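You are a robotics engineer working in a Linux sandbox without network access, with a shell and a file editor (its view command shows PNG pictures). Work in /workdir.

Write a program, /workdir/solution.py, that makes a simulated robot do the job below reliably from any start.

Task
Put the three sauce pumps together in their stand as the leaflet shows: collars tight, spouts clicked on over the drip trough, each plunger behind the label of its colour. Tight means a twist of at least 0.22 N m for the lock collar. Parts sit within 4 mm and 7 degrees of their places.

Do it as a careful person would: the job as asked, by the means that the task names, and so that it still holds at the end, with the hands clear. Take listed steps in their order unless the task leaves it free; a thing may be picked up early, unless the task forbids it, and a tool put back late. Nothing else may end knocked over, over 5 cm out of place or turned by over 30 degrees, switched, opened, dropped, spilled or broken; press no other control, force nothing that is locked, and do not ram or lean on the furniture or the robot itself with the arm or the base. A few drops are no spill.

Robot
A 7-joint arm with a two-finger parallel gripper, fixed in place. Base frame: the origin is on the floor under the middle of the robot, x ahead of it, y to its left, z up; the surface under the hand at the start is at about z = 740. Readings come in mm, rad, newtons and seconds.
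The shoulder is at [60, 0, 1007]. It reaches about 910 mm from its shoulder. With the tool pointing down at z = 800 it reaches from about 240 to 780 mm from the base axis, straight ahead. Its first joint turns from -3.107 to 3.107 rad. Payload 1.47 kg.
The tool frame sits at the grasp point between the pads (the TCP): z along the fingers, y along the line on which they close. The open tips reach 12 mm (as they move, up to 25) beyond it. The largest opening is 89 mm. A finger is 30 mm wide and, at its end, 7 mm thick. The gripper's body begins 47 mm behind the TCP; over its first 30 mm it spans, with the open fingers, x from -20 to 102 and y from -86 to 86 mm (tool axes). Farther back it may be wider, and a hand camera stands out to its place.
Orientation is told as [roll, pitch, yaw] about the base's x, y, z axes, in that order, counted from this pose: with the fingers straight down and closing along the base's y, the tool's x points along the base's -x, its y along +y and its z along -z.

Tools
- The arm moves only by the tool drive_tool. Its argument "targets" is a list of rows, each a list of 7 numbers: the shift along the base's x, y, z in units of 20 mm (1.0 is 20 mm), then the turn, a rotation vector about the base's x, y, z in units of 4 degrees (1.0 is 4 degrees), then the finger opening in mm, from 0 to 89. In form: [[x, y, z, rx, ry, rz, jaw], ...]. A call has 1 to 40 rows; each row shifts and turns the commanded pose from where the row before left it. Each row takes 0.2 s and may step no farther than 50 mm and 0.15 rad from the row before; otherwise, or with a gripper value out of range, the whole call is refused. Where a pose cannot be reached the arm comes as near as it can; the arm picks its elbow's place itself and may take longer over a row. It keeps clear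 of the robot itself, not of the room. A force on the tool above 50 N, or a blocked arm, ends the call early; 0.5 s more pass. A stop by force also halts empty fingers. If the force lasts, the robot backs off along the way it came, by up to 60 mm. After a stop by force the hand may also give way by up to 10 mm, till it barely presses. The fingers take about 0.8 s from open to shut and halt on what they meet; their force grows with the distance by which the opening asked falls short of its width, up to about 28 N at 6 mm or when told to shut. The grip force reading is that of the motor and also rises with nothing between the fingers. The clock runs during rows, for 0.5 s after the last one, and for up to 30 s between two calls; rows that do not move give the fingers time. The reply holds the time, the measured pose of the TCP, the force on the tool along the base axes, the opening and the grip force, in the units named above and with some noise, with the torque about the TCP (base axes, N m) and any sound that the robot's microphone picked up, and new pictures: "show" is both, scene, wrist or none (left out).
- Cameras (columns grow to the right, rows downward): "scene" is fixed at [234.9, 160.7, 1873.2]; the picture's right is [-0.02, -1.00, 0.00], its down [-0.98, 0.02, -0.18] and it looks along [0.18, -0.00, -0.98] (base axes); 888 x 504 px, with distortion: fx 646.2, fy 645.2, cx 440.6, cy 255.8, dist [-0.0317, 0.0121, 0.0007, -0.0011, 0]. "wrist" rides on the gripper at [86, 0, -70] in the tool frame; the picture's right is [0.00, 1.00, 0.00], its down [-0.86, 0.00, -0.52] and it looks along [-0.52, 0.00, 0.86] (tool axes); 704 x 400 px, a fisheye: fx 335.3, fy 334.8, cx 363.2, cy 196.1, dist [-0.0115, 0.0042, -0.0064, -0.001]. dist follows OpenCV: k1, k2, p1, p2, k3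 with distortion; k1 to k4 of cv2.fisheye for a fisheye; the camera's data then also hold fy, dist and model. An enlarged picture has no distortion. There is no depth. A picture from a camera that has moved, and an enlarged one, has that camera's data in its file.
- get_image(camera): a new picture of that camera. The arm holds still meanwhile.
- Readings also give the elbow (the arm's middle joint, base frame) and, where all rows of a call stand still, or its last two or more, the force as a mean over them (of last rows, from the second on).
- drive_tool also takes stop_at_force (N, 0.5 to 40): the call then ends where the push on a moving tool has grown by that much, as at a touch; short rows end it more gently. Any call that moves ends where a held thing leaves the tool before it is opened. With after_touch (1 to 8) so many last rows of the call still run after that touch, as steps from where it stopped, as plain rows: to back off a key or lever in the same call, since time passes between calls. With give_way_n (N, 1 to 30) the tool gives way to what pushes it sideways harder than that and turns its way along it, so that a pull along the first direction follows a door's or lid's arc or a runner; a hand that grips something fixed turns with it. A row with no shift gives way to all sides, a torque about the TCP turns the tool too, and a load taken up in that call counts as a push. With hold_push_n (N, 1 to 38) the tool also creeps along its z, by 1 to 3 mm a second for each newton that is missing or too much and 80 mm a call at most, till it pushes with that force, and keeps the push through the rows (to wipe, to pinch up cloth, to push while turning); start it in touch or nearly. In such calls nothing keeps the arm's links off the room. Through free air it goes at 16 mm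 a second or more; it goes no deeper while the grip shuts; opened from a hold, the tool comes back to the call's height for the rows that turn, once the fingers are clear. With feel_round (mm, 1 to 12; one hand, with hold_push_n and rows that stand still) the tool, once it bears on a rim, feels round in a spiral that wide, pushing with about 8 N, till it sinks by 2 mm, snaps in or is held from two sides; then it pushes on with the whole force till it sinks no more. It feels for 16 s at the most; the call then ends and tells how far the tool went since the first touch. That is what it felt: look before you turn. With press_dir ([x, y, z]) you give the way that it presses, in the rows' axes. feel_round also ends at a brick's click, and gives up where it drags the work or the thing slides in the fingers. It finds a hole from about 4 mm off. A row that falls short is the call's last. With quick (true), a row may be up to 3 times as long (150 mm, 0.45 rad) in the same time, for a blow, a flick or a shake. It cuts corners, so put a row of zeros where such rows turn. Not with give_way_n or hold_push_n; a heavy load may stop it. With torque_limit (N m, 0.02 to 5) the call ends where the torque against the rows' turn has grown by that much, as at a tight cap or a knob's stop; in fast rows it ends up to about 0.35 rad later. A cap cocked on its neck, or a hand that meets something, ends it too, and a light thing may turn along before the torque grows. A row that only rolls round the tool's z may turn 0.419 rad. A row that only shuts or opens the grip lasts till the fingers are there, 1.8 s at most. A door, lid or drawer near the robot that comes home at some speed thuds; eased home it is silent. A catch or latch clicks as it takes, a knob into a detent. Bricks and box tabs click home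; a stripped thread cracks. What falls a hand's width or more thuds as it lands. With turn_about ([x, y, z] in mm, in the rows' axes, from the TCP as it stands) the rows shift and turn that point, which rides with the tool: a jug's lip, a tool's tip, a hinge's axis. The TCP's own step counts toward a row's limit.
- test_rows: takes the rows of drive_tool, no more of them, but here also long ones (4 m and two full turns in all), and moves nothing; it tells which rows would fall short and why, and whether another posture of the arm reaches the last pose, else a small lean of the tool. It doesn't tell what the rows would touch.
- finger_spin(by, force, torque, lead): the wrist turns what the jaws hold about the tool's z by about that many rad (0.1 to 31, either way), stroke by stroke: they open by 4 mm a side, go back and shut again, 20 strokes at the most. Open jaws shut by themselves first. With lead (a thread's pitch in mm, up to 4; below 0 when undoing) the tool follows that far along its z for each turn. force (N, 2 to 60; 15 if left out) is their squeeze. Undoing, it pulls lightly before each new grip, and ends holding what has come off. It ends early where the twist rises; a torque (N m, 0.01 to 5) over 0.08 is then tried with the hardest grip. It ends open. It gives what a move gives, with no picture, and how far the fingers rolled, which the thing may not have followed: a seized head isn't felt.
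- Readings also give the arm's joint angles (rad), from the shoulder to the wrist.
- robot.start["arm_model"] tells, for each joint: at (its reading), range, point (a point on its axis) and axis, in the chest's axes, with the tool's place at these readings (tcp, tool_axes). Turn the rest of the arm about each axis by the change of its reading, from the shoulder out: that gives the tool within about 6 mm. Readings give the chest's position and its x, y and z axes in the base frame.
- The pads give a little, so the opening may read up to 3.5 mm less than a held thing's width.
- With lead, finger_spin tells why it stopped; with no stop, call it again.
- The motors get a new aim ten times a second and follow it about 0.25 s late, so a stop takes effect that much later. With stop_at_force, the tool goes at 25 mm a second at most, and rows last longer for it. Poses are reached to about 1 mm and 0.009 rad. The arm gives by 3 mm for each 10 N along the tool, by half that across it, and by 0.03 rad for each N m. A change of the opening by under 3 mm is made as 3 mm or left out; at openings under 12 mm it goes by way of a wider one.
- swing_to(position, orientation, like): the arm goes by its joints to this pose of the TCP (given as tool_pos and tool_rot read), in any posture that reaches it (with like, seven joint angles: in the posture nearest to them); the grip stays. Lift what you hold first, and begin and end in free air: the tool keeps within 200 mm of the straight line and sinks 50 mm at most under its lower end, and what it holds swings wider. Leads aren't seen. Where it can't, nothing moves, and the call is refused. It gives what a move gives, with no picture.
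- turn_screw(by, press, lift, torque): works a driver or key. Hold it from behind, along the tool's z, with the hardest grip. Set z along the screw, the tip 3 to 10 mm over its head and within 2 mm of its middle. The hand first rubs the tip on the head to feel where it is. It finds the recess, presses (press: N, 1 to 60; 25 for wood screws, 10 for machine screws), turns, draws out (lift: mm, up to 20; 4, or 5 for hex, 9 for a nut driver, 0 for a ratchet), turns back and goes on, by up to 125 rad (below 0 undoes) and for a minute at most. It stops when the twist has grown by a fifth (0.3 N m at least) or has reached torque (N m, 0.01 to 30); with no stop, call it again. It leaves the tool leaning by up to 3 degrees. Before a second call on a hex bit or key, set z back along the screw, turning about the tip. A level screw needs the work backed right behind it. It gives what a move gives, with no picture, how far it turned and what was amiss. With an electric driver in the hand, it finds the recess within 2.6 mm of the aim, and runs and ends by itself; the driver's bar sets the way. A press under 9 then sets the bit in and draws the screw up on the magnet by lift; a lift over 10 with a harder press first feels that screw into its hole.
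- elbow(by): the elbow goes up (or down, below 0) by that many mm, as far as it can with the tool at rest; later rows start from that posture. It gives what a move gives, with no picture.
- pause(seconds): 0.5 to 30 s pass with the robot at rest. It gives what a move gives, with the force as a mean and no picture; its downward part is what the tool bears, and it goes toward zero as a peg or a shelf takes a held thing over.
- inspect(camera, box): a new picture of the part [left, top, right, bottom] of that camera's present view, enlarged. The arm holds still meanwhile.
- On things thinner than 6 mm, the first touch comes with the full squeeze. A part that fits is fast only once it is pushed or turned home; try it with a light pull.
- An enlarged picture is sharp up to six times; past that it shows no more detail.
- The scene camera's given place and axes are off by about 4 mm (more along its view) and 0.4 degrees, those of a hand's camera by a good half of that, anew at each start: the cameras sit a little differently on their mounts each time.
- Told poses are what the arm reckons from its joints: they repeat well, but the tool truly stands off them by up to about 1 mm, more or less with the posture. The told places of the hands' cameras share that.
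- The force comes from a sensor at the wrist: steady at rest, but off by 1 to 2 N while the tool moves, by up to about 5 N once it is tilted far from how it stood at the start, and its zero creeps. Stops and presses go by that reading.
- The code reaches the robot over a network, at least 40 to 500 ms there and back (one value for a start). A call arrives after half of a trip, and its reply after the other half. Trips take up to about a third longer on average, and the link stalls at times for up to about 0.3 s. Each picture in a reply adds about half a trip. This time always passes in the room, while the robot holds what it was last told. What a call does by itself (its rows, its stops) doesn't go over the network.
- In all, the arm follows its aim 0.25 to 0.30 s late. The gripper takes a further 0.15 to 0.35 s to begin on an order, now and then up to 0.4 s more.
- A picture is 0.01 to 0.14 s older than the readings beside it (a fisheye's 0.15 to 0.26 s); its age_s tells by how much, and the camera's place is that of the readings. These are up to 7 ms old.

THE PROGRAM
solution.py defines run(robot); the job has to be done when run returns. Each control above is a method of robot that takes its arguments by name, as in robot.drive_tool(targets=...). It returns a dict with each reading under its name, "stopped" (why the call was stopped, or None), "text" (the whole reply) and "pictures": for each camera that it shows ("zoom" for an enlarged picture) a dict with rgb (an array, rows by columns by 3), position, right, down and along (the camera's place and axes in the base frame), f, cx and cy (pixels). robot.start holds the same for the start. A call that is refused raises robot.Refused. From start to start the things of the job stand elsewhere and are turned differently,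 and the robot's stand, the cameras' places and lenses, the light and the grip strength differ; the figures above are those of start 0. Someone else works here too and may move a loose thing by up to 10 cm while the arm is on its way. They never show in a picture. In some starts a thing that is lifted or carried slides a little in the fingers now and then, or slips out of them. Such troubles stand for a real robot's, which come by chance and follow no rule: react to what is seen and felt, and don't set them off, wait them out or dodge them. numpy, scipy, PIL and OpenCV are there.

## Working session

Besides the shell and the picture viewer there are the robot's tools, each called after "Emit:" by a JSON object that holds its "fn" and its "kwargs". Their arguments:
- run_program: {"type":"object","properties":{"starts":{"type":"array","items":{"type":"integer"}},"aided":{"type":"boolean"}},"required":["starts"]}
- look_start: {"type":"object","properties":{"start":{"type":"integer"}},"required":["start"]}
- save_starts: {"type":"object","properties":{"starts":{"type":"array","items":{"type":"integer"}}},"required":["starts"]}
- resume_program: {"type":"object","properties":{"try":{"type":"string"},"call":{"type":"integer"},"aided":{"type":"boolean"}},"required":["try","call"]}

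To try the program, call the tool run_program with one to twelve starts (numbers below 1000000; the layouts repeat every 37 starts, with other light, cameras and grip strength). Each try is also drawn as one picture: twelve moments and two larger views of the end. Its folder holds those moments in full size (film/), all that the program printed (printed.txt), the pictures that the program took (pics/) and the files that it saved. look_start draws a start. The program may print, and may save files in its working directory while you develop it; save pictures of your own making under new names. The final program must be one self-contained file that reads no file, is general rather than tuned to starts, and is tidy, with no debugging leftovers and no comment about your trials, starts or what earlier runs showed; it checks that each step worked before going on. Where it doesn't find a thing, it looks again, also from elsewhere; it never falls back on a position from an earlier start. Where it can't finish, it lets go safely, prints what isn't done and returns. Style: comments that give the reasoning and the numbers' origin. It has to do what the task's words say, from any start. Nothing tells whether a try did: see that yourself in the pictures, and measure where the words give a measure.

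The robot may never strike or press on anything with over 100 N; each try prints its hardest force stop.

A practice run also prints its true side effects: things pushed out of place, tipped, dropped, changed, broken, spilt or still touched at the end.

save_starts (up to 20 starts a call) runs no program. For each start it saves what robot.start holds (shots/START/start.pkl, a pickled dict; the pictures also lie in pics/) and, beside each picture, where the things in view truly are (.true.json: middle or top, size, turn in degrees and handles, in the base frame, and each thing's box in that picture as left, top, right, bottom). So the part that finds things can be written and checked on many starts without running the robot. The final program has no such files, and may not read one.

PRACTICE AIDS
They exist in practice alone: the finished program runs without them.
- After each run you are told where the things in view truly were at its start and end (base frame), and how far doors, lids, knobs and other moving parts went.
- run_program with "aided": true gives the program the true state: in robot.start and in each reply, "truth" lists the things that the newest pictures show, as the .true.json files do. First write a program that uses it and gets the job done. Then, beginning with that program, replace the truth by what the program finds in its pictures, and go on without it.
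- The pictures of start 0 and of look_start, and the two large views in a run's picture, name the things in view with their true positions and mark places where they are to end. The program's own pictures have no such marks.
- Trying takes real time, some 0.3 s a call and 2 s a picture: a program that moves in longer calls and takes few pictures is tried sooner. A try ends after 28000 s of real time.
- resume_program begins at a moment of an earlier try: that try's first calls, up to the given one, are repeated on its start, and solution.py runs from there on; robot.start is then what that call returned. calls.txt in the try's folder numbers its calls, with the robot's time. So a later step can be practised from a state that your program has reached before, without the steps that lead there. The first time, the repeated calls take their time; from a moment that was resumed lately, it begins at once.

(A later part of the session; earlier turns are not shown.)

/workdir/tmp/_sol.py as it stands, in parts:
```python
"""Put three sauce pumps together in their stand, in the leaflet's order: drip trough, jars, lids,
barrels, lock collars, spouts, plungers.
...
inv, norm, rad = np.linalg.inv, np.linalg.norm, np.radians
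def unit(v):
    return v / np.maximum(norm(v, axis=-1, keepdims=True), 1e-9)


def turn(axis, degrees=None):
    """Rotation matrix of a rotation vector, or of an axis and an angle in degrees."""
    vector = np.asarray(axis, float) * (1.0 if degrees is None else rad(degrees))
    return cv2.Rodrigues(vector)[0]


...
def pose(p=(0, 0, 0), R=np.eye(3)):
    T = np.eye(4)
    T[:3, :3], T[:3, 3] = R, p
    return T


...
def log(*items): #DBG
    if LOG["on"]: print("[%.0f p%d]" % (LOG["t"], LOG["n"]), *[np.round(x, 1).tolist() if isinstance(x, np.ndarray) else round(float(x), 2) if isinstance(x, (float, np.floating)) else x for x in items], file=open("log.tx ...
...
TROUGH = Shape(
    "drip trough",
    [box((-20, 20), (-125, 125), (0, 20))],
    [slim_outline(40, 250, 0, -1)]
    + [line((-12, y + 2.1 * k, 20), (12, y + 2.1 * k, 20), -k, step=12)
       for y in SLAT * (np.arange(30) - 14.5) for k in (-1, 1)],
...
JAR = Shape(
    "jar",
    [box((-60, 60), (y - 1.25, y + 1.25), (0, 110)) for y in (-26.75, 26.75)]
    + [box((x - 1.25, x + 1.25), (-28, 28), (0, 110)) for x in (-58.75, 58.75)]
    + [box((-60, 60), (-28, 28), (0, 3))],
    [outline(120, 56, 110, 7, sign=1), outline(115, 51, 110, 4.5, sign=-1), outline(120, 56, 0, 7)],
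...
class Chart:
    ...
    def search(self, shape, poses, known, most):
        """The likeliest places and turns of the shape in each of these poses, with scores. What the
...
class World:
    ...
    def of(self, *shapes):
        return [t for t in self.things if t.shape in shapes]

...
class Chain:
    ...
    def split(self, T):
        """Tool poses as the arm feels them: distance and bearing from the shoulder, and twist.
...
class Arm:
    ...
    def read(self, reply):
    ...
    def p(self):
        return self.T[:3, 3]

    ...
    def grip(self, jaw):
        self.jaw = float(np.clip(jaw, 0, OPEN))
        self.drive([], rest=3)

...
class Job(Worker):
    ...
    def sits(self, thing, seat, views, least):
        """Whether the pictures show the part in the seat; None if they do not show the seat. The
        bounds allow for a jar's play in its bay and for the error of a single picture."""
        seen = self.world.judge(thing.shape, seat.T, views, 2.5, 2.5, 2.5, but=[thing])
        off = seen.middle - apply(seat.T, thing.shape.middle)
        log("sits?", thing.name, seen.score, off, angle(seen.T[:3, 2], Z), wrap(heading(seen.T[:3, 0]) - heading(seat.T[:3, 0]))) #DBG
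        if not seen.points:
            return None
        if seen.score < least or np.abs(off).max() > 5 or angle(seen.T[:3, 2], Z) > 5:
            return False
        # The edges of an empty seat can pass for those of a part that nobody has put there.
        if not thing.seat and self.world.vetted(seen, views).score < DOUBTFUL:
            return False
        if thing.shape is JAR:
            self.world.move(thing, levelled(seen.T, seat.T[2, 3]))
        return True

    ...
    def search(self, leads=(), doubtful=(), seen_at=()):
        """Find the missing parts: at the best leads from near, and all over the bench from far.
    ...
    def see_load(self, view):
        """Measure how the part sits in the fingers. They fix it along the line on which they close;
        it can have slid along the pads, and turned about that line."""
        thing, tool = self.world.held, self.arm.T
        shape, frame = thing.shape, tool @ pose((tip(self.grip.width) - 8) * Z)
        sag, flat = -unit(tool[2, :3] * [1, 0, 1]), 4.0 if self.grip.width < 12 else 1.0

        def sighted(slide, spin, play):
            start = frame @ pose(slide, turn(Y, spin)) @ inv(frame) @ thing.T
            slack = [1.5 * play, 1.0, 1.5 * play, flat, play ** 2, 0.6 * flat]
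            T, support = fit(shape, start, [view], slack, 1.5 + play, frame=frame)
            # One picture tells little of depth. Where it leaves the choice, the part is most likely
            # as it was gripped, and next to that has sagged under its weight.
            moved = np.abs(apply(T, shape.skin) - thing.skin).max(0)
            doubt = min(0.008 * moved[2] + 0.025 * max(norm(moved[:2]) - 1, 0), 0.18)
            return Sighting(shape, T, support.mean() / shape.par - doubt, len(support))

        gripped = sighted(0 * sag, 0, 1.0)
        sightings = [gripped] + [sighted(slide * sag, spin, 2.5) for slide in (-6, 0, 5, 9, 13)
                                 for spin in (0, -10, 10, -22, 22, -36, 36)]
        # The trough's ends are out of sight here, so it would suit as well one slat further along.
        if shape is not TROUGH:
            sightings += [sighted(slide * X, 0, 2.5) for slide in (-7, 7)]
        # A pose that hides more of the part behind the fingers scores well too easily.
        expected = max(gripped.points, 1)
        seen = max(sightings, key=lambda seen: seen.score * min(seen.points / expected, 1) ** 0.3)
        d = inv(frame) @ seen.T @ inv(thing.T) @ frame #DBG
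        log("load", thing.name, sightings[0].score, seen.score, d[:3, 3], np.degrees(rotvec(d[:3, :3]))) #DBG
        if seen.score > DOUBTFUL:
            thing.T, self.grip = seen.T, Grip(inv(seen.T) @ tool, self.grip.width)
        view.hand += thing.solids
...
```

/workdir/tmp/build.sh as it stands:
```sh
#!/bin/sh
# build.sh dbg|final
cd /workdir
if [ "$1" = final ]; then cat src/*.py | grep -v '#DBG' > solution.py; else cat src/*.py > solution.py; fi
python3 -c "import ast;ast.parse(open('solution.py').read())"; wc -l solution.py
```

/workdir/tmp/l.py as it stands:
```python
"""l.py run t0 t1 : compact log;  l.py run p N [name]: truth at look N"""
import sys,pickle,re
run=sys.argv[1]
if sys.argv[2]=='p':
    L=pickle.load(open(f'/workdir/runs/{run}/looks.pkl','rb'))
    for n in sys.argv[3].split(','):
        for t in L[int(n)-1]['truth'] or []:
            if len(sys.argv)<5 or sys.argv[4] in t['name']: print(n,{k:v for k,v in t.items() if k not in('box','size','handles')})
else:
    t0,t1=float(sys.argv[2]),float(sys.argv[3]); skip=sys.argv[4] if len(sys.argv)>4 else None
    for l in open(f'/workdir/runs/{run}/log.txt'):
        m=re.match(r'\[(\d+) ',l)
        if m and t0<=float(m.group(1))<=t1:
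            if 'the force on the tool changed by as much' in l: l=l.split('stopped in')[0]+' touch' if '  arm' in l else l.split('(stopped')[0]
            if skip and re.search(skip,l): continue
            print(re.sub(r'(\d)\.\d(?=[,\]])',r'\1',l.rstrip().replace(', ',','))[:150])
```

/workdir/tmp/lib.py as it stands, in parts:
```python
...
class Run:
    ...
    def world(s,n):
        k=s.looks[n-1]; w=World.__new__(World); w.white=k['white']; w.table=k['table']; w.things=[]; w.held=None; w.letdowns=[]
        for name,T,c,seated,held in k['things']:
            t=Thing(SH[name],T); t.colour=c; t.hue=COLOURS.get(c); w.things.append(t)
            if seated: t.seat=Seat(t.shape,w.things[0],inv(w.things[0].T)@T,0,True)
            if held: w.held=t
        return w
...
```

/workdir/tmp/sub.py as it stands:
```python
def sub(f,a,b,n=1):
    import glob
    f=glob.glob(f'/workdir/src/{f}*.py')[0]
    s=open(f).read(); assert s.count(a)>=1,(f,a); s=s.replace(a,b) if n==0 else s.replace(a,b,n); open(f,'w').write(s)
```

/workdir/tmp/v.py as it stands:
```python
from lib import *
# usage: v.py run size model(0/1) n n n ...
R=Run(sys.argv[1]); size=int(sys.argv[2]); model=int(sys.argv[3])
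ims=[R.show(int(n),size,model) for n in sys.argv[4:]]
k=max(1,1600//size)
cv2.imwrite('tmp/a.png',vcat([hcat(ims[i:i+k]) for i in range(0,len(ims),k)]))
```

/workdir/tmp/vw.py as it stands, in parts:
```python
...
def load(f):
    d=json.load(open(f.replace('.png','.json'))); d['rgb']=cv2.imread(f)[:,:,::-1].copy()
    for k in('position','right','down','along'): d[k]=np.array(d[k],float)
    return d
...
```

View /workdir/runs/022_start271/film.png

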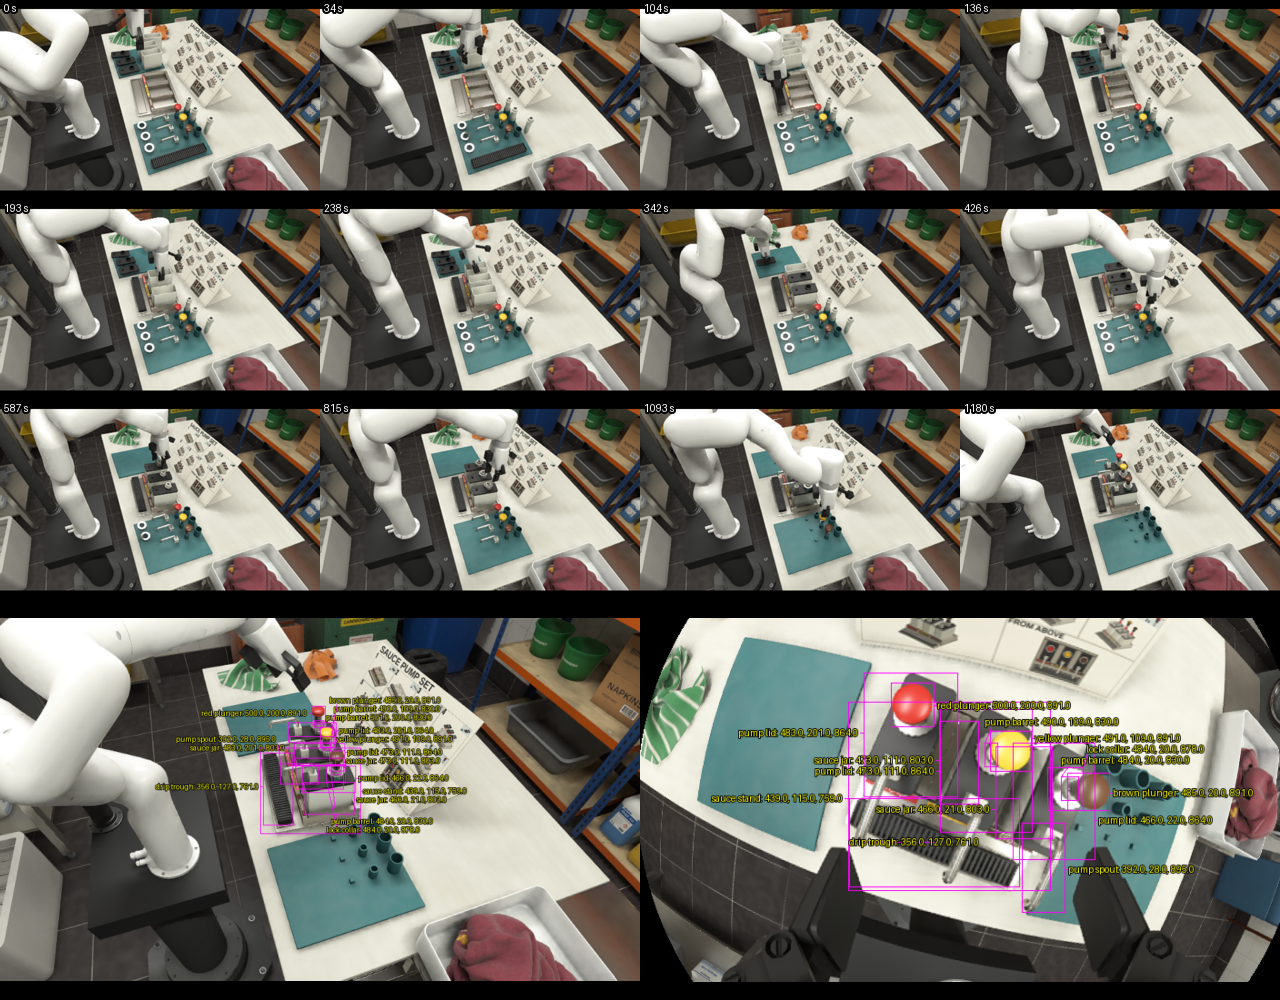

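```bash
cd /workdir; python3 tmp/l.py 022_start271 80 120 | cut -c1-200; grep -h "drip trough" runs/022_start271/log.txt | cut -c1-160; python3 tmp/v.py 022_start271 780 1 10 11 12 92; for f in runs/01[89]_start*/log.txt runs/02*_start*/log.txt; do echo $f $(grep -A9 "load drip" $f | grep -E "load drip|lowered|firmer|sits. drip" | sed 's/\[[0-9]* p[0-9]*\] //' | head -4 | tr '\n' '|'); done | sed -e 's#runs/##; s#/log.txt##; s/drip trough//g' | cut -c1-190
```

```text
[80 p9] refined drip trough 0.84 [428,-281,757] [-0,-0,0] 0.15
[85 p10] refined drip trough 0.86 [428,-281,757] [-0,-0,-0] 0.12
[96 p10] gripped [0,0,-0] 40.0 [0,-0,0]
[104 p11] load drip trough 0.64 0.64 [-1,-0,-1] [-0,0,0]
[104 p11] base stand 1.38 [0,1,0] -0.1
[114 p11]   arm [355,126,786] 40.0 [-0,-0,1]  touch
[114 p11] firmer [0,0,5] [-0,-0,1]
[116 p11]   arm [355,126,786] 40.0 [-0,0,0]  touch
[116 p11] lowered [0,0,5] [-0,0,0]
[119 p12] sits? drip trough 0.79 [-0,3,1] 0.88 0.43
[119 p12] plan jar [501,347,802] final [466,23,748] 0.0 cost 1.07 w 56 70.0 lean 0 0 twist -37 -8
[43 p8] found drip trough [428.9, -282.4, 757.0] 0.0 1.06
[43 p8] plan drip trough [429.2, -281.7, 757.1] final [354.5, 122.5, 748.2] 0.09 cost 5.65 w 40 54.0 lean 0 0 twist 37 62
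[80 p9] refined drip trough 0.84 [428.8, -281.8, 757.3] [-0.4, -0.2, 0.3] 0.15
[85 p10] refined drip trough 0.86 [428.5, -281.9, 757.3] [-0.3, -0.0, -0.1] 0.12
[104 p11] load drip trough 0.64 0.64 [-1.8, -0.4, -1.6] [-0.2, 0.8, 0.1]
[119 p12] sits? drip trough 0.79 [-0.6, 3.6, 1.0] 0.88 0.43
[1179 p94] sits? drip trough 0.97 [-0.8, 4.8, -0.3] 3.34 0.14
018_start155 load  0.79 0.82 [0.6, 1.0, -1.2] [-0.0, 0.3, 0.2]|load  0.75 0.76 [1.3, -0.0, -0.6] [-0.1, -0.1, -0.1]|firmer [0.1, -0.2, 4.6] [0.0, -0.3, 0.7]|lowered [0.6, 1.3, 2.2] [0.0, 0.2
018_start156 load  0.79 0.99 [2.0, -0.1, 2.4] [0.1, -0.4, 0.1]|lowered [-0.3, 0.0, -0.6] [0.3, 0.7, 0.0]|sits?  0.73 [-0.3, -0.1, -1.4] 0.93 -0.35|
018_start158 load  0.8 0.8 [-0.6, 1.2, 2.8] [0.2, -0.0, 0.2]|lowered [-0.1, 0.0, -1.3] [-0.2, 0.2, 0.2]|sits?  0.84 [-0.5, -0.2, -0.9] 0.26 0.51|
018_start161 load  0.69 0.69 [-0.2, 1.1, -0.2] [0.3, 0.5, 0.3]|lowered [-0.3, -0.6, 1.9] [-0.2, -0.2, 0.7]|sits?  0.8 [-0.6, -1.1, -0.7] 0.23 0.45|
018_start162 load  0.93 0.93 [-0.2, -1.5, 0.5] [-0.3, 0.1, 0.1]|lowered [0.1, -0.5, 0.7] [-0.3, -0.3, 0.4]|sits?  0.73 [-0.5, -0.8, -1.7] 0.06 0.1|
018_start163 load  0.97 0.97 [1.0, -0.3, 0.3] [-0.2, 0.3, -0.1]|lowered [0.5, -0.4, 0.8] [-0.4, -0.5, 1.1]|sits?  0.77 [0.0, -0.1, -1.4] 0.28 0.06|
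018_start165 load  0.78 0.78 [1.2, 0.3, 0.1] [0.4, -0.6, -0.1]|lowered [0.3, 0.4, 1.0] [-0.2, -0.5, 1.1]|sits?  0.83 [-0.2, 0.9, -0.7] 0.2 0.23|
018_start166 load  0.83 0.83 [0.6, -0.1, 0.7] [-0.1, 0.4, 0.0]|lowered [0.3, -0.1, 0.5] [-0.4, -0.1, 0.8]|sits?  0.8 [-0.1, 7.7, -1.2] 0.29 -0.03|sits?  0.97 [0.2, 0.3, -2.7] 0.63 -0.13|
018_start168 load  0.97 0.97 [-1.6, -0.0, 0.4] [0.0, 0.3, 0.0]|lowered [0.3, -0.1, 0.1] [0.2, -0.5, 0.9]|sits?  0.7 [0.1, -0.2, -1.2] 1.28 -0.47|
018_start169 load  0.96 0.96 [0.7, 1.0, -1.0] [-0.1, 0.2, 0.0]|lowered [-0.0, 0.4, 1.9] [0.0, -0.7, 0.1]|sits?  0.75 [-0.6, -0.1, -1.6] 0.3 0.19|
018_start171 load  1.01 1.01 [-1.5, 0.4, 0.9] [0.2, 0.1, -0.0]|lowered [-0.2, 0.6, 0.6] [0.3, -0.4, 1.0]|sits?  0.78 [-0.1, 0.2, -2.0] 0.52 0.24|
018_start174 load  1.0 1.0 [-1.0, -0.2, -1.0] [0.1, 0.1, 0.1]|lowered [0.1, 0.5, -0.6] [-0.8, -0.2, 0.8]|sits?  0.79 [-0.3, 0.6, -1.2] 0.59 0.11|
019_start176 load  0.97 0.97 [-1.6, 0.3, 1.1] [0.1, 0.4, -0.0]|lowered [-0.1, -0.2, -0.6] [-0.3, -0.1, 0.1]|sits?  0.74 [0.8, 0.2, -1.4] 0.55 -0.03|
019_start177 load  0.92 0.92 [1.2, -1.1, 0.4] [0.2, 0.3, -0.1]|lowered [0.2, 0.3, 0.6] [0.1, 0.0, 0.6]|sits?  0.73 [-1.2, -1.1, -1.9] 0.89 0.05|
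019_start178 load  0.81 0.81 [0.2, -0.8, 0.2] [0.1, -0.2, -0.4]|lowered [-0.4, 0.1, -0.6] [-0.6, 0.3, 0.7]|sits?  0.79 [-0.3, -0.6, -1.0] 0.41 -0.28|
019_start180 load  0.99 0.99 [1.5, -0.7, 0.3] [-0.1, 0.2, -0.1]|lowered [0.4, 0.9, 0.8] [-0.3, -0.3, 0.4]|sits?  0.77 [0.1, 0.6, -1.2] 0.45 0.47|
019_start181 load  0.97 0.97 [1.3, -0.4, 0.5] [-0.0, -0.3, -0.1]|lowered [-0.3, 0.3, 0.3] [-0.8, -0.2, 1.1]|sits?  0.74 [-1.0, -0.2, -1.0] 0.56 -0.26|
019_start183 load  0.67 0.67 [-1.6, 0.4, 0.2] [0.3, 0.6, 0.2]|lowered [0.1, 0.7, 3.5] [-0.1, 0.5, -0.4]|sits?  0.84 [-0.4, -0.6, -1.0] 0.34 0.4|
019_start184 load  0.99 0.99 [-2.0, 0.3, -0.5] [-0.0, 0.1, -0.0]|lowered [0.0, 0.3, 2.1] [-0.3, 0.5, 0.4]|sits?  0.74 [-0.5, -0.2, -1.4] 0.45 0.32|
019_start186 load  0.94 0.94 [-2.2, -1.3, 1.3] [0.1, 0.3, 0.1]|lowered [0.0, 1.0, -0.9] [-0.9, -0.1, 0.5]|sits?  0.72 [-0.7, 0.3, -1.3] 0.23 -0.43|
019_start188 load  0.93 0.93 [0.6, -0.6, 0.9] [0.1, -0.4, -0.2]|lowered [0.2, -0.1, 0.3] [-0.1, 0.3, 0.4]|sits?  0.66 [-0.4, 0.1, -0.5] 0.37 -0.35|
019_start196 load  0.78 0.8 [-1.1, 2.3, 0.0] [-0.3, 0.2, 0.1]|lowered [-0.2, -0.0, 2.2] [0.0, -0.4, 0.5]|sits?  0.86 [-18.8, 15.6, -1.2] 0.72 -1.14|sits?  1.0 [-1.3, -0.7, -2.8] 0.43 -0.05|
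019_start201 load  1.01 1.01 [1.1, -0.7, -0.9] [-0.1, 0.2, 0.1]|lowered [0.3, 0.3, 1.7] [0.2, -0.2, 0.6]|sits?  0.78 [0.0, -0.1, -1.1] 0.4 0.29|
019_start204 load  0.79 0.8 [0.9, -0.6, 0.2] [0.4, -0.2, 0.2]|lowered [0.5, -0.3, 0.8] [-0.5, 0.3, 0.4]|sits?  0.78 [-0.5, -0.7, -0.3] 0.89 -0.57|
020_start222 load  0.98 0.98 [0.4, -1.0, -0.8] [-0.1, -0.0, -0.1]|lowered [-0.4, -0.1, 1.6] [0.0, 0.2, 0.6]|sits?  0.76 [-0.5, -0.1, -1.5] 0.32 0.2|
020_start224 load  0.49 0.71 [1.0, -1.2, 5.5] [-0.1, 0.2, -0.1]|lowered [-0.1, 0.8, -1.1] [0.2, -0.2, 0.0]|sits?  0.75 [-1.3, -0.5, -1.3] 0.73 -0.04|
020_start226 load  0.97 0.97 [0.4, -0.6, 1.6] [0.1, -0.7, -0.2]|lowered [0.7, 1.1, 2.4] [0.1, 0.3, 1.0]|sits?  0.77 [17.5, 17.4, 2.3] 1.84 0.56|sits?  0.83 [6.0, 7.1, 1.0] 2.03 0.14|
020_start227 load  0.94 0.94 [1.7, -1.2, -0.3] [-0.1, 0.2, 0.1]|lowered [-0.4, -0.1, 1.6] [0.3, 0.2, 0.2]|sits?  0.71 [-1.0, -0.8, -1.7] 0.32 0.06|
020_start228 load  0.96 0.96 [0.6, 0.9, 1.8] [0.2, 0.0, -0.1]|load  0.84 0.9 [-8.4, -1.3, -2.2] [0.1, 0.0, -0.1]|lowered [0.2, -0.0, 1.6] [0.0, -0.3, 1.0]|sits?  0.67 [-6.7, 5.0, 1.5] 1.94 -
020_start231 load  0.68 0.68 [-1.7, -0.5, -0.9] [0.2, 0.9, 0.1]|lowered [-0.1, 0.1, 1.9] [-0.4, 0.3, 1.1]|sits?  0.88 [-0.1, 0.6, -0.1] 0.36 -0.29|load  0.55 0.55 [2.1, 0.0, -1.5] [0.3, -0.1
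020_start233 load  0.79 0.79 [1.8, 0.1, 0.7] [0.1, 0.1, 0.2]|lowered [0.1, 0.3, 2.7] [-0.4, -0.3, -0.6]|sits?  0.84 [-0.2, -0.8, -1.0] 0.31 -0.17|
020_start234 load  0.83 0.83 [-0.1, -0.7, 0.6] [0.3, 0.1, 0.1]|lowered [-0.4, -1.0, 0.6] [0.2, 0.2, 0.6]|sits?  0.78 [-0.6, -0.9, -0.7] 0.22 -0.13|
020_start244 load  0.76 0.76 [0.7, -0.9, 0.2] [0.3, -0.2, 0.2]|lowered [-0.2, 0.2, 0.6] [-0.9, -0.3, 0.8]|sits?  0.81 [-0.7, -0.1, -0.6] 0.36 0.11|
020_start246 load  0.96 0.96 [0.1, 1.2, -0.6] [-0.1, -0.2, -0.2]|lowered [0.2, 0.3, -1.0] [-0.5, -0.6, 0.9]|sits?  0.78 [-0.1, -0.3, -1.3] 0.08 -0.08|
020_start253 load  0.57 0.79 [1.5, 0.2, 2.1] [-0.1, -0.2, 0.0]|lowered [0.1, -0.0, -0.4] [-0.4, -0.1, 1.1]|sits?  0.88 [-0.8, 0.4, -1.1] 0.29 -0.11|
020_start256
021_start262 load  0.74 0.74 [1.5, -0.4, 0.2] [0.3, -0.6, 0.1]|lowered [0.4, 0.2, 0.5] [-0.6, -0.1, 1.2]|sits?  0.8 [-0.6, 0.2, -0.6] 0.2 0.15|
021_start266 load  1.03 1.03 [0.1, 0.0, -0.3] [-0.1, -0.1, 0.1]|lowered [0.3, 0.4, 1.0] [0.2, -0.5, 0.6]|sits?  0.74 [-0.4, -0.1, -1.7] 0.65 0.4|
021_start267 load  0.98 0.98 [-1.9, 0.6, -0.5] [-0.0, 0.3, 0.1]|lowered [-0.4, -0.3, 1.6] [-0.2, -0.2, 0.9]|sits?  0.74 [-0.4, -0.6, -1.5] 0.51 -0.23|
021_start269 load  0.72 0.72 [1.2, -0.4, -1.0] [0.1, 0.1, 0.2]|lowered [0.5, 0.6, 1.7] [-0.3, -0.3, 0.8]|sits?  0.78 [-0.7, 0.5, -1.1] 0.33 0.63|
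021_start271 load  0.73 0.73 [2.0, -0.4, 0.2] [-0.2, -0.0, -0.2]|lowered [-0.4, 0.1, -0.5] [-0.3, -0.1, 1.1]|sits?  0.79 [0.1, -0.3, -1.9] 0.67 -0.82|
021_start272 load  0.83 0.83 [-0.4, 1.0, 0.1] [0.4, 0.2, 0.1]|lowered [0.4, 0.1, 1.0] [-0.4, -0.5, 1.0]|sits?  0.85 [0.1, 0.4, -0.8] 0.23 0.33|
021_start274 load  0.96 0.96 [-2.7, 0.8, 0.3] [-0.0, 0.4, 0.1]|lowered [0.1, 0.0, 0.6] [-0.8, 0.0, 0.7]|sits?  0.8 [-0.5, 0.1, -1.4] 0.34 -0.09|
021_start277 load  0.95 0.95 [0.3, 1.4, -0.1] [0.2, -0.1, -0.2]|lowered [0.6, 0.2, -1.0] [0.1, -0.3, 0.3]|sits?  0.75 [0.2, 0.5, -1.8] 0.39 -0.18|
021_start279 load  0.96 0.96 [-1.7, 1.1, -0.1] [-0.0, 0.1, 0.0]|lowered [0.1, -0.3, 0.8] [0.2, -0.1, 0.5]|sits?  0.7 [-0.6, -0.3, -1.7] 0.32 0.1|
021_start284 load  0.89 0.89 [0.6, -0.4, 0.5] [-0.1, -0.0, -0.0]|lowered [0.3, -0.1, -1.4] [0.3, -0.2, 0.2]|sits?  0.77 [0.4, -0.7, -1.8] 0.29 -0.42|
021_start286 load  0.97 0.97 [0.7, -0.2, -0.3] [0.1, 0.3, -0.2]|lowered [-0.2, -0.3, 0.8] [-0.2, 0.0, 0.2]|sits?  0.7 [0.3, 0.5, -1.0] 0.5 0.14|
021_start296 load  0.85 0.85 [0.1, 0.4, -0.4] [0.2, 0.6, -0.1]|lowered [0.3, -0.1, -0.8] [0.1, -0.2, 0.8]|sits?  0.76 [-0.3, -0.4, -0.9] 0.24 -0.27|
022_start267 load  0.98 0.98 [-0.9, 1.0, -0.2] [0.0, -0.0, -0.2]|lowered [-0.1, -0.1, 1.4] [-0.3, 0.0, 1.1]|sits?  0.76 [-0.7, -0.9, -1.0] 0.58 -0.12|
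022_start271 load  0.64 0.64 [-1.8, -0.4, -1.6] [-0.2, 0.8, 0.1]|firmer [0.2, 0.9, 5.3] [-0.7, -0.1, 1.0]|lowered [0.6, 0.5, 5.3] [-0.3, 0.2, 0.9]|sits?  0.79 [-0.6, 3.6, 1.0] 0.88 0.43|
```

View /workdir/tmp/a.png

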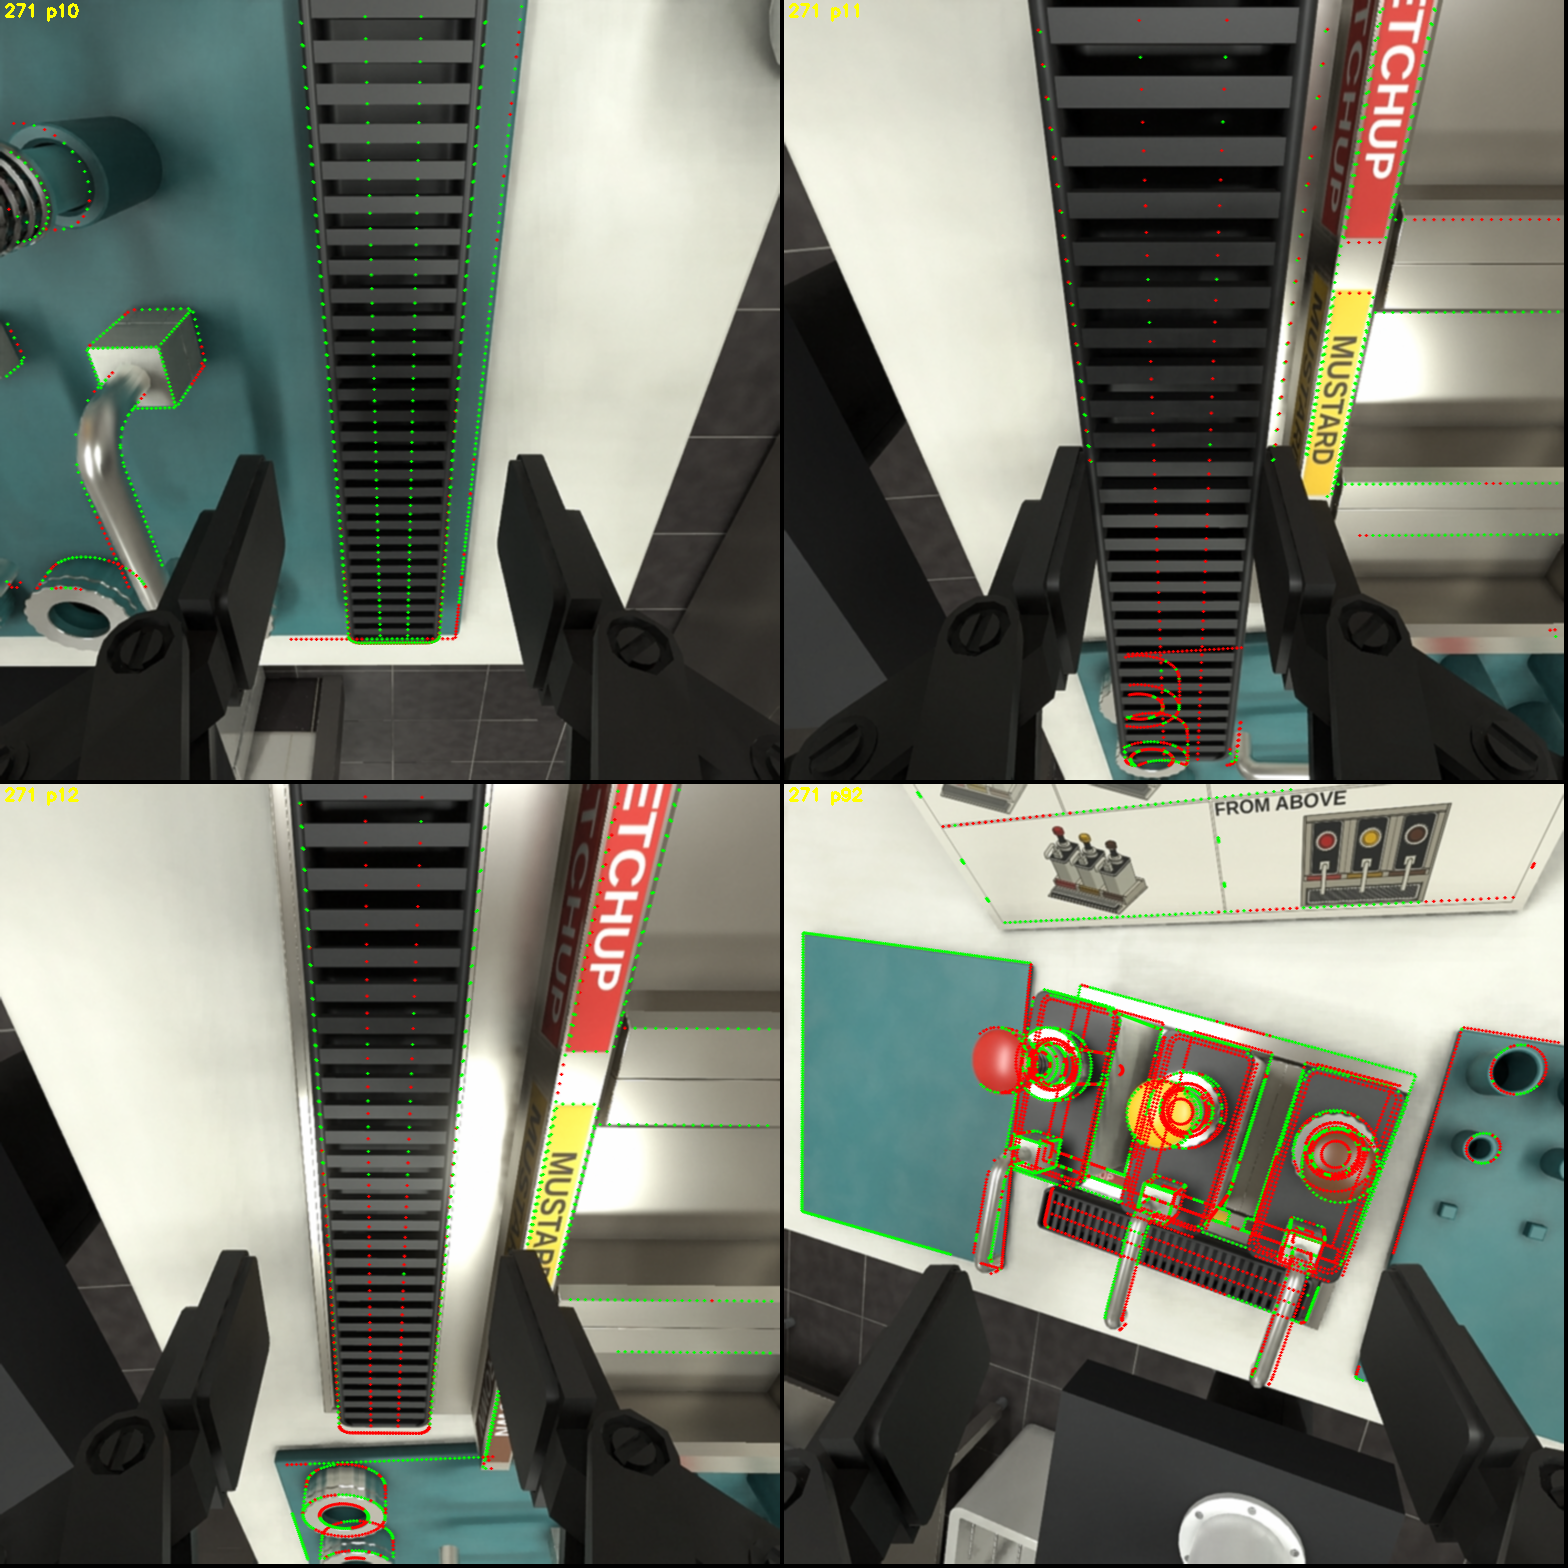

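```bash
cd /workdir/tmp; cat > r6.py <<'E'
from p1 import *
import glob,re,json,os
rows=[]; offs=[]
for run in sorted(glob.glob('/workdir/runs/01[89]_start*'))+sorted(glob.glob('/workdir/runs/02*_start*')):
    name=run.split('/')[-1]; txt=open(run+'/log.txt').read(); st=int(name.split('start')[1])
    for m in re.finditer(r'p(\d+)\] sits\? drip trough (\S+) (\[[^\]]*\]) (\S+)',txt):
        o=np.array(eval(m[3]))
        if float(m[2])>0.45: offs.append((round(float(norm(o[:2])),1),round(o[2],1),float(m[4]),name[:3]+name[9:],int(m[1])))
    m=re.search(r'p(\d+)\] load drip trough (\S+) (\S+) (\[[^\]]*\])',txt)
    if not m or 'TROUBLE' in txt[:m.start()]: continue
    n=int(m[1]); L=pickle.load(open(run+'/looks.pkl','rb'))
    tr=None
    for f in glob.glob(f'/workdir/shots/{st%37}/pics/*.true.json'):
        d=json.load(open(f)); d=d if isinstance(d,list) else d.get('things',d)
        for t in d:
            if 'trough' in str(t.get('name','')): tr=t
    if tr is None: continue
    c=[l for l in L[n-1]['things'] if l[0]=='drip trough'][0][1]     # held, before the load is seen
    G=inv(c)@L[n-1]['tool']
    r=re.findall(r'refined drip trough \S+ (\[[^\]]*\])',txt[:m.start()])[-1]; est=np.array(eval(r))
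    tool=L[n-2]['tool']; err=(np.array(tr['middle'])-est)@tool[:3,0]
    rows.append((round(float(err),1),eval(m[4])[0],float(m[3]),name[:3]+name[9:]))
a=np.array([r[:3] for r in rows if abs(r[0])<6]); print(len(a),'take err rms',a[:,0].std().round(2),a[:,0].mean().round(2),'after load rms',np.sqrt(((a[:,0]-a[:,1])**2).mean()).round(2),'corr',np.corrcoef(a[:,0],a[:,1])[0,1].round(2))
print(sorted(rows,key=lambda r:-abs(r[0]-r[1]))[:14])
print(len(offs),sorted(offs,reverse=True)[:26])
E
python3 r6.py
```

```text
Traceback (most recent call last):
  File "/workdir/tmp/r6.py", line 21, in <module>
    tool=L[n-2]['tool']; err=(np.array(tr['middle'])-est)@tool[:3,0]
                                       ~~^^^^^^^^^^
KeyError: 'middle'
```

```bash
cd /workdir/tmp; python3 -c "
import json,glob
f=glob.glob('/workdir/shots/12/pics/*.true.json')[0]; d=json.load(open(f)); d=d if isinstance(d,list) else d.get('things',d)
print([t for t in d if 'trough' in str(t)][:1])"; sed -i "s/np.array(tr\['middle'\])/np.array([v for k,v in tr.items() if k.startswith('middle')][0])/" r6.py; python3 r6.py
```

```text
[{'name': 'drip trough', 'centre': [430.0, -282.0, 758.0], 'size': [250.0, 40.0, 20.0], 'yaw': 0.0, 'tilt': 0, 'foot_top_z': [748.0, 768.0], 'box': [71, 55, 154, 212]}]Traceback (most recent call last):
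  File "/workdir/tmp/r6.py", line 21, in <module>
    tool=L[n-2]['tool']; err=(np.array([v for k,v in tr.items() if k.startswith('middle')][0])-est)@tool[:3,0]
                                       ~~~~~~~~~~~~~~~~~~~~~~~~~~~~~~~~~~~~~~~~~~~~~~~~~~~^^^
IndexError: list index out of range
```

```bash
cd /workdir/tmp; sed -i "s/k.startswith('middle')/k=='centre'/" r6.py; python3 r6.py
```

```text
42 take err rms 1.1 0.61 after load rms 1.51 corr 0.33
[(-28.7, 0.4, 0.97, '020226'), (2.0, -1.7, 0.68, '020231'), (1.5, -1.8, 0.64, '022271'), (1.0, -2.2, 0.94, '019186'), (0.3, -2.0, 0.99, '019184'), (-0.5, -2.7, 0.96, '021274'), (0.5, -1.6, 0.67, '019183'), (2.6, 0.6, 0.82, '018155'), (0.4, -1.6, 0.97, '018168'), (1.0, -1.0, 1.0, '018174'), (1.9, -0.1, 0.83, '020234'), (-1.9, 0.1, 0.96, '020246'), (2.6, 0.7, 0.76, '020244'), (2.7, 0.9, 0.8, '019204')]
225 [(24.7, np.float64(2.3), 1.84, '020226', 10), (24.4, np.float64(-1.2), 0.72, '019196', 14), (24.2, np.float64(2.0), 2.44, '020231', 84), (24.2, np.float64(2.0), 2.44, '020231', 84), (13.3, np.float64(-1.9), 0.42, '020233', 30), (13.3, np.float64(-1.9), 0.42, '020233', 30), (12.9, np.float64(2.3), 1.55, '020231', 88), (10.6, np.float64(2.4), 1.78, '020231', 81), (9.3, np.float64(1.0), 2.03, '020226', 13), (9.3, np.float64(1.0), 2.03, '020226', 13), (8.4, np.float64(1.5), 1.94, '020228', 15), (8.3, np.float64(1.2), 4.78, '020228', 33), (8.2, np.float64(1.2), 1.48, '020234', 54), (8.2, np.float64(1.2), 1.48, '020234', 54), (8.2, np.float64(0.9), 4.43, '020228', 28), (8.1, np.float64(0.9), 4.29, '020228', 23), (7.9, np.float64(1.2), 3.9, '020228', 18), (7.9, np.float64(1.2), 3.9, '020228', 18), (7.7, np.float64(-1.2), 0.29, '018166', 12), (7.5, np.float64(0.4), 0.45, '021279', 16), (7.2, np.float64(0.7), 6.33, '020231', 91), (7.2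, np.float64(0.7), 6.33, '020231', 91), (6.9, np.float64(-2.5), 0.75, '020231', 65), (6.9, np.float64(-2.5), 0.75, '020231', 65), (4.9, np.float64(-0.3), 3.34, '022271', 94), (3.8, np.float64(-2.4), 0.43, '020253', 80)]
```

```bash
cd /workdir/tmp; cat q7c.py | head -30; cat > e.py <<'E'
from sub import sub
sub('70_','''        def sighted(slide, spin, play):
            start = frame @ pose(slide, turn(Y, spin)) @ inv(frame) @ thing.T
            slack = [1.5 * play, 1.0, 1.5 * play, flat, play ** 2, 0.6 * flat]
''','''        # The trough's ends are out of sight here, and its slats hardly tell how far along it is.
        lengthwise = 0.05 if shape is TROUGH else 1.5

        def sighted(slide, spin, play):
            start = frame @ pose(slide, turn(Y, spin)) @ inv(frame) @ thing.T
            slack = [lengthwise * play, 1.0, 1.5 * play, flat, play ** 2, 0.6 * flat]
''')
sub('70_','''        sag, flat = -unit(tool[2, :3] * [1, 0, 1]), 4.0 if self.grip.width < 12 else 1.0

        # The trough''','''        sag, flat = -unit(tool[2, :3] * [1, 0, 1]), 4.0 if self.grip.width < 12 else 1.0
        # The trough''')
sub('70_','''        # The trough's ends are out of sight here, so it would suit as well one slat further along.
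        if shape is not TROUGH:
''','''        if shape is not TROUGH:
''')
sub('70_','''        # The edges of an empty seat can pass''','''        # A little further along, an end of the trough rides on the rim of its recess. That shows
        # well as long as the stand is otherwise empty.
        bare = not any(jar.seat for jar in self.world.of(JAR))
        if thing.shape is TROUGH and bare and norm(off[:2]) > 3:
            return False
        # The edges of an empty seat can pass''')
E
python3 e.py; cd ..; tmp/build.sh dbg; sed -n '/^def fit/,/^def /p' src/30_vision.py | head -50
```

```text
from lib import *
import re,types,io,contextlib
for run in sys.argv[1:]:
    R=Run(run)
    for l in open(f'/workdir/runs/{run}/log.txt'):
        if ' load ' not in l: continue
        m=re.findall(r'\[([-\d., ]+)\]',l); d=[float(x) for x in m[-2].split(',')]; r=[float(x) for x in m[-1].split(',')]
        n=int(l.split(']')[0].split('p')[1]); w=R.world(n); k=R.looks[n-1]
        if not w.held: continue
        j=Job.__new__(Job); j.world=w; j.arm=types.SimpleNamespace(T=k['tool']); j.grip=Grip(inv(w.held.T)@k['tool'],k['jaw']+.2)
        LOG['on']=2; s=io.StringIO()
        with contextlib.redirect_stdout(s): j.see_load(R.view(n))
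        f=lambda l: re.sub(r'(\d)\.\d(?=[,\]])',r'\1',l.split('load ')[1].strip().replace(', ',','))
        print(run[:3],run[-3:],n,f(l),' -> ',f(s.getvalue()).split(w.held.shape.name)[1])
2489 solution.py
def fit(shape, T, views, slack, reach=3.0, others=(), frame=None, sway=0.0, mount=None):
    """Move pose T till the shape's edges lie on those of the pictures. Gives the pose, and for
    each visible edge point how well the pictures bear it out, from 0 to 1.

    slack: how far T may be off (3 shifts in mm, 3 turns in degrees) along the axes of `frame`,
    by default the base's axes at the shape's middle. sway: how far (degrees) each picture may be
    off on its own, as the arm's errors differ with its posture. mount: the slack of the camera on
    its mount; the views' cameras are then corrected too.
    """
    frame = pose(apply(T, shape.middle)) if frame is None else frame
    local = inv(frame) @ T
    slack = np.vstack([slack, np.zeros(6) if mount is None else mount]
                      + [(0, 0, 0, sway, sway, 0)] * len(views)) * [1, 1, 1, *rad([1] * 3)]
    free = slack > 0
    steps = np.eye(slack.size)[free.ravel()].reshape(-1, *slack.shape)
    prior, v = np.diag(slack[free] ** -2.0), np.zeros(slack.shape)

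    def placed(v):
        return frame @ nudge(v[0]) @ local

    def camera(v, k):
        return views[k].camera @ nudge(v[1] + v[2 + k])

    for spreads in ([reach, reach * 0.7, reach * 0.5], [min(reach * 0.4, 1.2), 0.8, 0.6],
                    [0.5, 0.4, 0.3]):
        traces = []
        for k, view in enumerate(views):
            t = Traces(view, camera(v, k), shape, placed(v), 2.2 * spreads[0], others)
            if t.count:
                traces.append((t, np.column_stack([
                    t.shift(placed(v + d * 1e-4), camera(v + d * 1e-4, k)) / 1e-4
                    if d[[0, 1, 2 + k]].any() else np.zeros(t.count) for d in steps])))
        if sum(t.count for t, _ in traces) < 12:
            return T, np.zeros(1)
        change = np.zeros(len(steps))
        for spread in np.repeat(spreads, 3):
            H, g = prior, -prior @ (v[free] + change)
            for t, J in traces:
                gaps, trust = t.nearest(J @ change, spread)
                # Neighbouring points err alike, so a picture counts as 40 measurements of 0.3 mm.
                w = trust * 40.0 / max(t.count, 60) / max(0.3, spread, 0.6 / t.scale.mean()) ** 2
                H, g = H + (J.T * w) @ J, g + (J.T * w) @ gaps
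            change += np.linalg.solve(H, g)
        v[free] += change
    if mount is not None:
        for view in views:
            view.camera = view.camera @ nudge(v[1])
    return placed(v), np.concatenate([t.nearest(J @ change, 0.6)[1] for t, J in traces])
```

```bash
cd /workdir/tmp; sed -i 's/lengthwise = 0.05 if/lengthwise = 0.0 if/' ../src/70_job.py; cd ..; tmp/build.sh dbg; cd tmp; sed "s/if ' load ' not in l/if ' load drip' not in l/" q7c.py > q7d.py; R=$(cd ../runs; ls -d 019_start* 02*_start*); A=$(echo $R | cut -d' ' -f1-19); B=$(echo $R | cut -d' ' -f20-); (python3 q7d.py $A > o1.txt 2>&1 &  python3 q7d.py $B > o2.txt 2>&1; wait); cat o1.txt o2.txt | sed 's/drip trough//' | cut -c1-130
```

```text
2489 solution.py
019 176 17  0.97 0.97 [-1,0,1] [0,0,-0]  ->   0.73 0.73 [0,0,-0] [0,1,0]
019 177 10  0.92 0.92 [1,-1,0] [0,0,-0]  ->   0.84 0.84 [-0,-0,1] [0,-0,0]
019 178 15  0.81 0.81 [0,-0,0] [0,-0,-0]  ->   0.77 0.83 [0,-0,0] [0,0,-0]
019 180 10  0.99 0.99 [1,-0,0] [-0,0,-0]  ->   0.85 0.86 [0,-0,1] [-0,-0,-0]
019 181 13  0.97 0.97 [1,-0,0] [-0,-0,-0]  ->   0.85 0.85 [-0,-0,1] [0,-0,-0]
019 183 15  0.67 0.67 [-1,0,0] [0,0,0]  ->   0.63 0.63 [0,1,-1] [0,0,0]
019 184 10  0.99 0.99 [-2,0,-0] [-0,0,-0]  ->   0.69 0.79 [-0,1,-2] [-0,0,-0]
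019 186 11  0.94 0.94 [-2,-1,1] [0,0,0]  ->   0.62 0.62 [0,-1,0] [-0,-0,0]
019 188 20  0.93 0.93 [0,-0,0] [0,-0,-0]  ->   0.88 0.88 [-0,-0,1] [0,-0,-0]
019 196 13  0.78 0.8 [-1,2,0] [-0,0,0]  ->   0.6 0.67 [0,2,-1] [-0,0,-0]
019 201 13  1.01 1.01 [1,-0,-0] [-0,0,0]  ->   0.93 0.93 [-0,-0,0] [-0,-0,-0]
019 204 15  0.79 0.8 [0,-0,0] [0,-0,0]  ->   0.72 0.73 [-0,-0,1] [0,-0,0]
020 222 12  0.98 0.98 [0,-1,-0] [-0,-0,-0]  ->   0.94 0.94 [-0,-0,-0] [-0,-0,-0]
020 224 23  0.49 0.71 [1,-1,5] [-0,0,-0]  ->   0.49 0.65 [-0,-0,6] [0,-0,0]
020 226 9  0.97 0.97 [0,-0,1] [0,-0,-0]  ->   0.94 0.94 [-0,-0,2] [0,-0,-0]
020 226 16  0.69 0.91 [-1,-0,-6] [-0,0,-0]  ->   0.68 0.76 [-0,-0,-7] [0,1,-0]
020 227 10  0.94 0.94 [1,-1,-0] [-0,0,0]  ->   0.73 0.73 [-0,-0,1] [-0,-0,-0]
020 228 13  0.96 0.96 [0,0,1] [0,0,-0]  ->   0.88 0.88 [-0,0,2] [0,-0,0]
020 228 14  0.84 0.9 [-8,-1,-2] [0,0,-0]  ->   0.73 0.82 [-0,-1,-0] [0,0,-0]
020 228 36  0.77 0.77 [-0,0,-0] [0,-0,0]  ->   0.76 0.76 [-0,0,-0] [0,-0,0]
020 231 10  0.68 0.68 [-1,-0,-0] [0,0,0]  ->   0.54 0.62 [0,-1,-2] [-0,1,0]
020 231 80  0.55 0.55 [2,0,-1] [0,-0,0]  ->   0.55 0.85 [3,-0,11] [0,36,-0]
020 231 87  0.55 0.57 [-0,0,-8] [0,0,0]  ->   0.53 0.56 [-1,-0,-7] [0,0,0]
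020 231 94  1.08 1.08 [-0,1,2] [-0,-0,-0]  ->   1.06 1.06 [-0,1,0] [-0,-0,-0]
020 231 98  1.08 1.08 [0,-1,1] [-0,-0,0]  ->   1.08 1.08 [-0,-1,1] [-0,-0,0]
020 231 102  1.12 1.12 [-0,-0,0] [0,0,0]  ->   1.12 1.12 [-0,-0,0] [-0,-0,0]
020 231 106  1.12 1.12 [-0,-1,0] [0,-0,0]  ->   1.11 1.11 [-0,-1,0] [0,-0,0]
020 231 113  0.81 0.81 [0,1,-0] [-0,0,-0]  ->   0.76 0.8 [0,1,0] [-0,1,0]
020 233 12  0.79 0.79 [1,0,0] [0,0,0]  ->   0.68 0.7 [0,0,2] [-0,-0,0]
Traceback (most recent call last):
  File "/workdir/tmp/q7d.py", line 1, in <module>
    from lib import *
  File "/workdir/tmp/lib.py", line 60, in <module>
    SH={s.name:s for s in COUNTS}
                          ^^^^^^
NameError: name 'COUNTS' is not defined
```

```bash
cd /workdir/tmp; cat > e.py <<'E'
from sub import sub
sub('70_','''        # The trough's ends are out of sight here, and its slats hardly tell how far along it is.
        lengthwise = 0.0 if shape is TROUGH else 1.5
''','')
sub('70_','[lengthwise * play,','[1.5 * play,')
sub('70_','''        d = inv(frame) @ seen.T @ inv(thing.T) @ frame #DBG
''','''        # The trough's ends are out of sight here, and its slats tell less well how far along it is
        # held than the looks before the grip did.
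        if shape is TROUGH:
            seen.T = seen.T @ pose(Y * ((inv(seen.T) - inv(thing.T)) @ frame)[1, 3])
        d = inv(frame) @ seen.T @ inv(thing.T) @ frame #DBG
''')
E
python3 e.py; cd ..; tmp/build.sh dbg; sed -n '/def see_load/,/def see_base/p' src/70_job.py; cd tmp; python3 q7d.py 022_start271 020_start228 020_start224 019_start186 021_start274 | sed 's/drip trough//' | cut -c1-130
```

```text
2491 solution.py
    def see_load(self, view):
        """Measure how the part sits in the fingers. They fix it along the line on which they close;
        it can have slid along the pads, and turned about that line."""
        thing, tool = self.world.held, self.arm.T
        shape, frame = thing.shape, tool @ pose((tip(self.grip.width) - 8) * Z)
        sag, flat = -unit(tool[2, :3] * [1, 0, 1]), 4.0 if self.grip.width < 12 else 1.0

        def sighted(slide, spin, play):
            start = frame @ pose(slide, turn(Y, spin)) @ inv(frame) @ thing.T
            slack = [1.5 * play, 1.0, 1.5 * play, flat, play ** 2, 0.6 * flat]
            T, support = fit(shape, start, [view], slack, 1.5 + play, frame=frame)
            # One picture tells little of depth. Where it leaves the choice, the part is most likely
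            # as it was gripped, and next to that has sagged under its weight.
            moved = np.abs(apply(T, shape.skin) - thing.skin).max(0)
            doubt = min(0.008 * moved[2] + 0.025 * max(norm(moved[:2]) - 1, 0), 0.18)
            return Sighting(shape, T, support.mean() / shape.par - doubt, len(support))

        gripped = sighted(0 * sag, 0, 1.0)
        sightings = [gripped] + [sighted(slide * sag, spin, 2.5) for slide in (-6, 0, 5, 9, 13)
                                 for spin in (0, -10, 10, -22, 22, -36, 36)]
        if shape is not TROUGH:
            sightings += [sighted(slide * X, 0, 2.5) for slide in (-7, 7)]
        # A pose that hides more of the part behind the fingers scores well too easily.
        expected = max(gripped.points, 1)
        seen = max(sightings, key=lambda seen: seen.score * min(seen.points / expected, 1) ** 0.3)
        # The trough's ends are out of sight here, and its slats tell less well how far along it is
        # held than the looks before the grip did.
        if shape is TROUGH:
            seen.T = seen.T @ pose(Y * ((inv(seen.T) - inv(thing.T)) @ frame)[1, 3])
        d = inv(frame) @ seen.T @ inv(thing.T) @ frame #DBG
        log("load", thing.name, sightings[0].score, seen.score, d[:3, 3], np.degrees(rotvec(d[:3, :3]))) #DBG
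        if seen.score > DOUBTFUL:
            thing.T, self.grip = seen.T, Grip(inv(seen.T) @ tool, self.grip.width)
        view.hand += thing.solids
        return seen.score > DOUBTFUL

    def see_base(self, base, view):
022 271 11  0.64 0.64 [-1,-0,-1] [-0,0,0]  ->   0.64 0.64 [-0,-0,-1] [-0,0,0]
020 228 13  0.96 0.96 [0,0,1] [0,0,-0]  ->   0.95 0.96 [-0,0,1] [0,-0,-0]
020 228 14  0.84 0.9 [-8,-1,-2] [0,0,-0]  ->   0.83 0.97 [-0,-1,0] [0,0,-0]
020 228 36  0.77 0.77 [-0,0,-0] [0,-0,0]  ->   0.77 0.77 [-0,0,-0] [0,-0,0]
020 224 23  0.49 0.71 [1,-1,5] [-0,0,-0]  ->   0.5 0.72 [0,-1,5] [-0,0,-0]
019 186 11  0.94 0.94 [-2,-1,1] [0,0,0]  ->   0.92 0.92 [-0,-1,1] [0,0,0]
021 274 10  0.96 0.96 [-2,0,0] [-0,0,0]  ->   0.96 0.96 [0,0,0] [-0,0,0]
```

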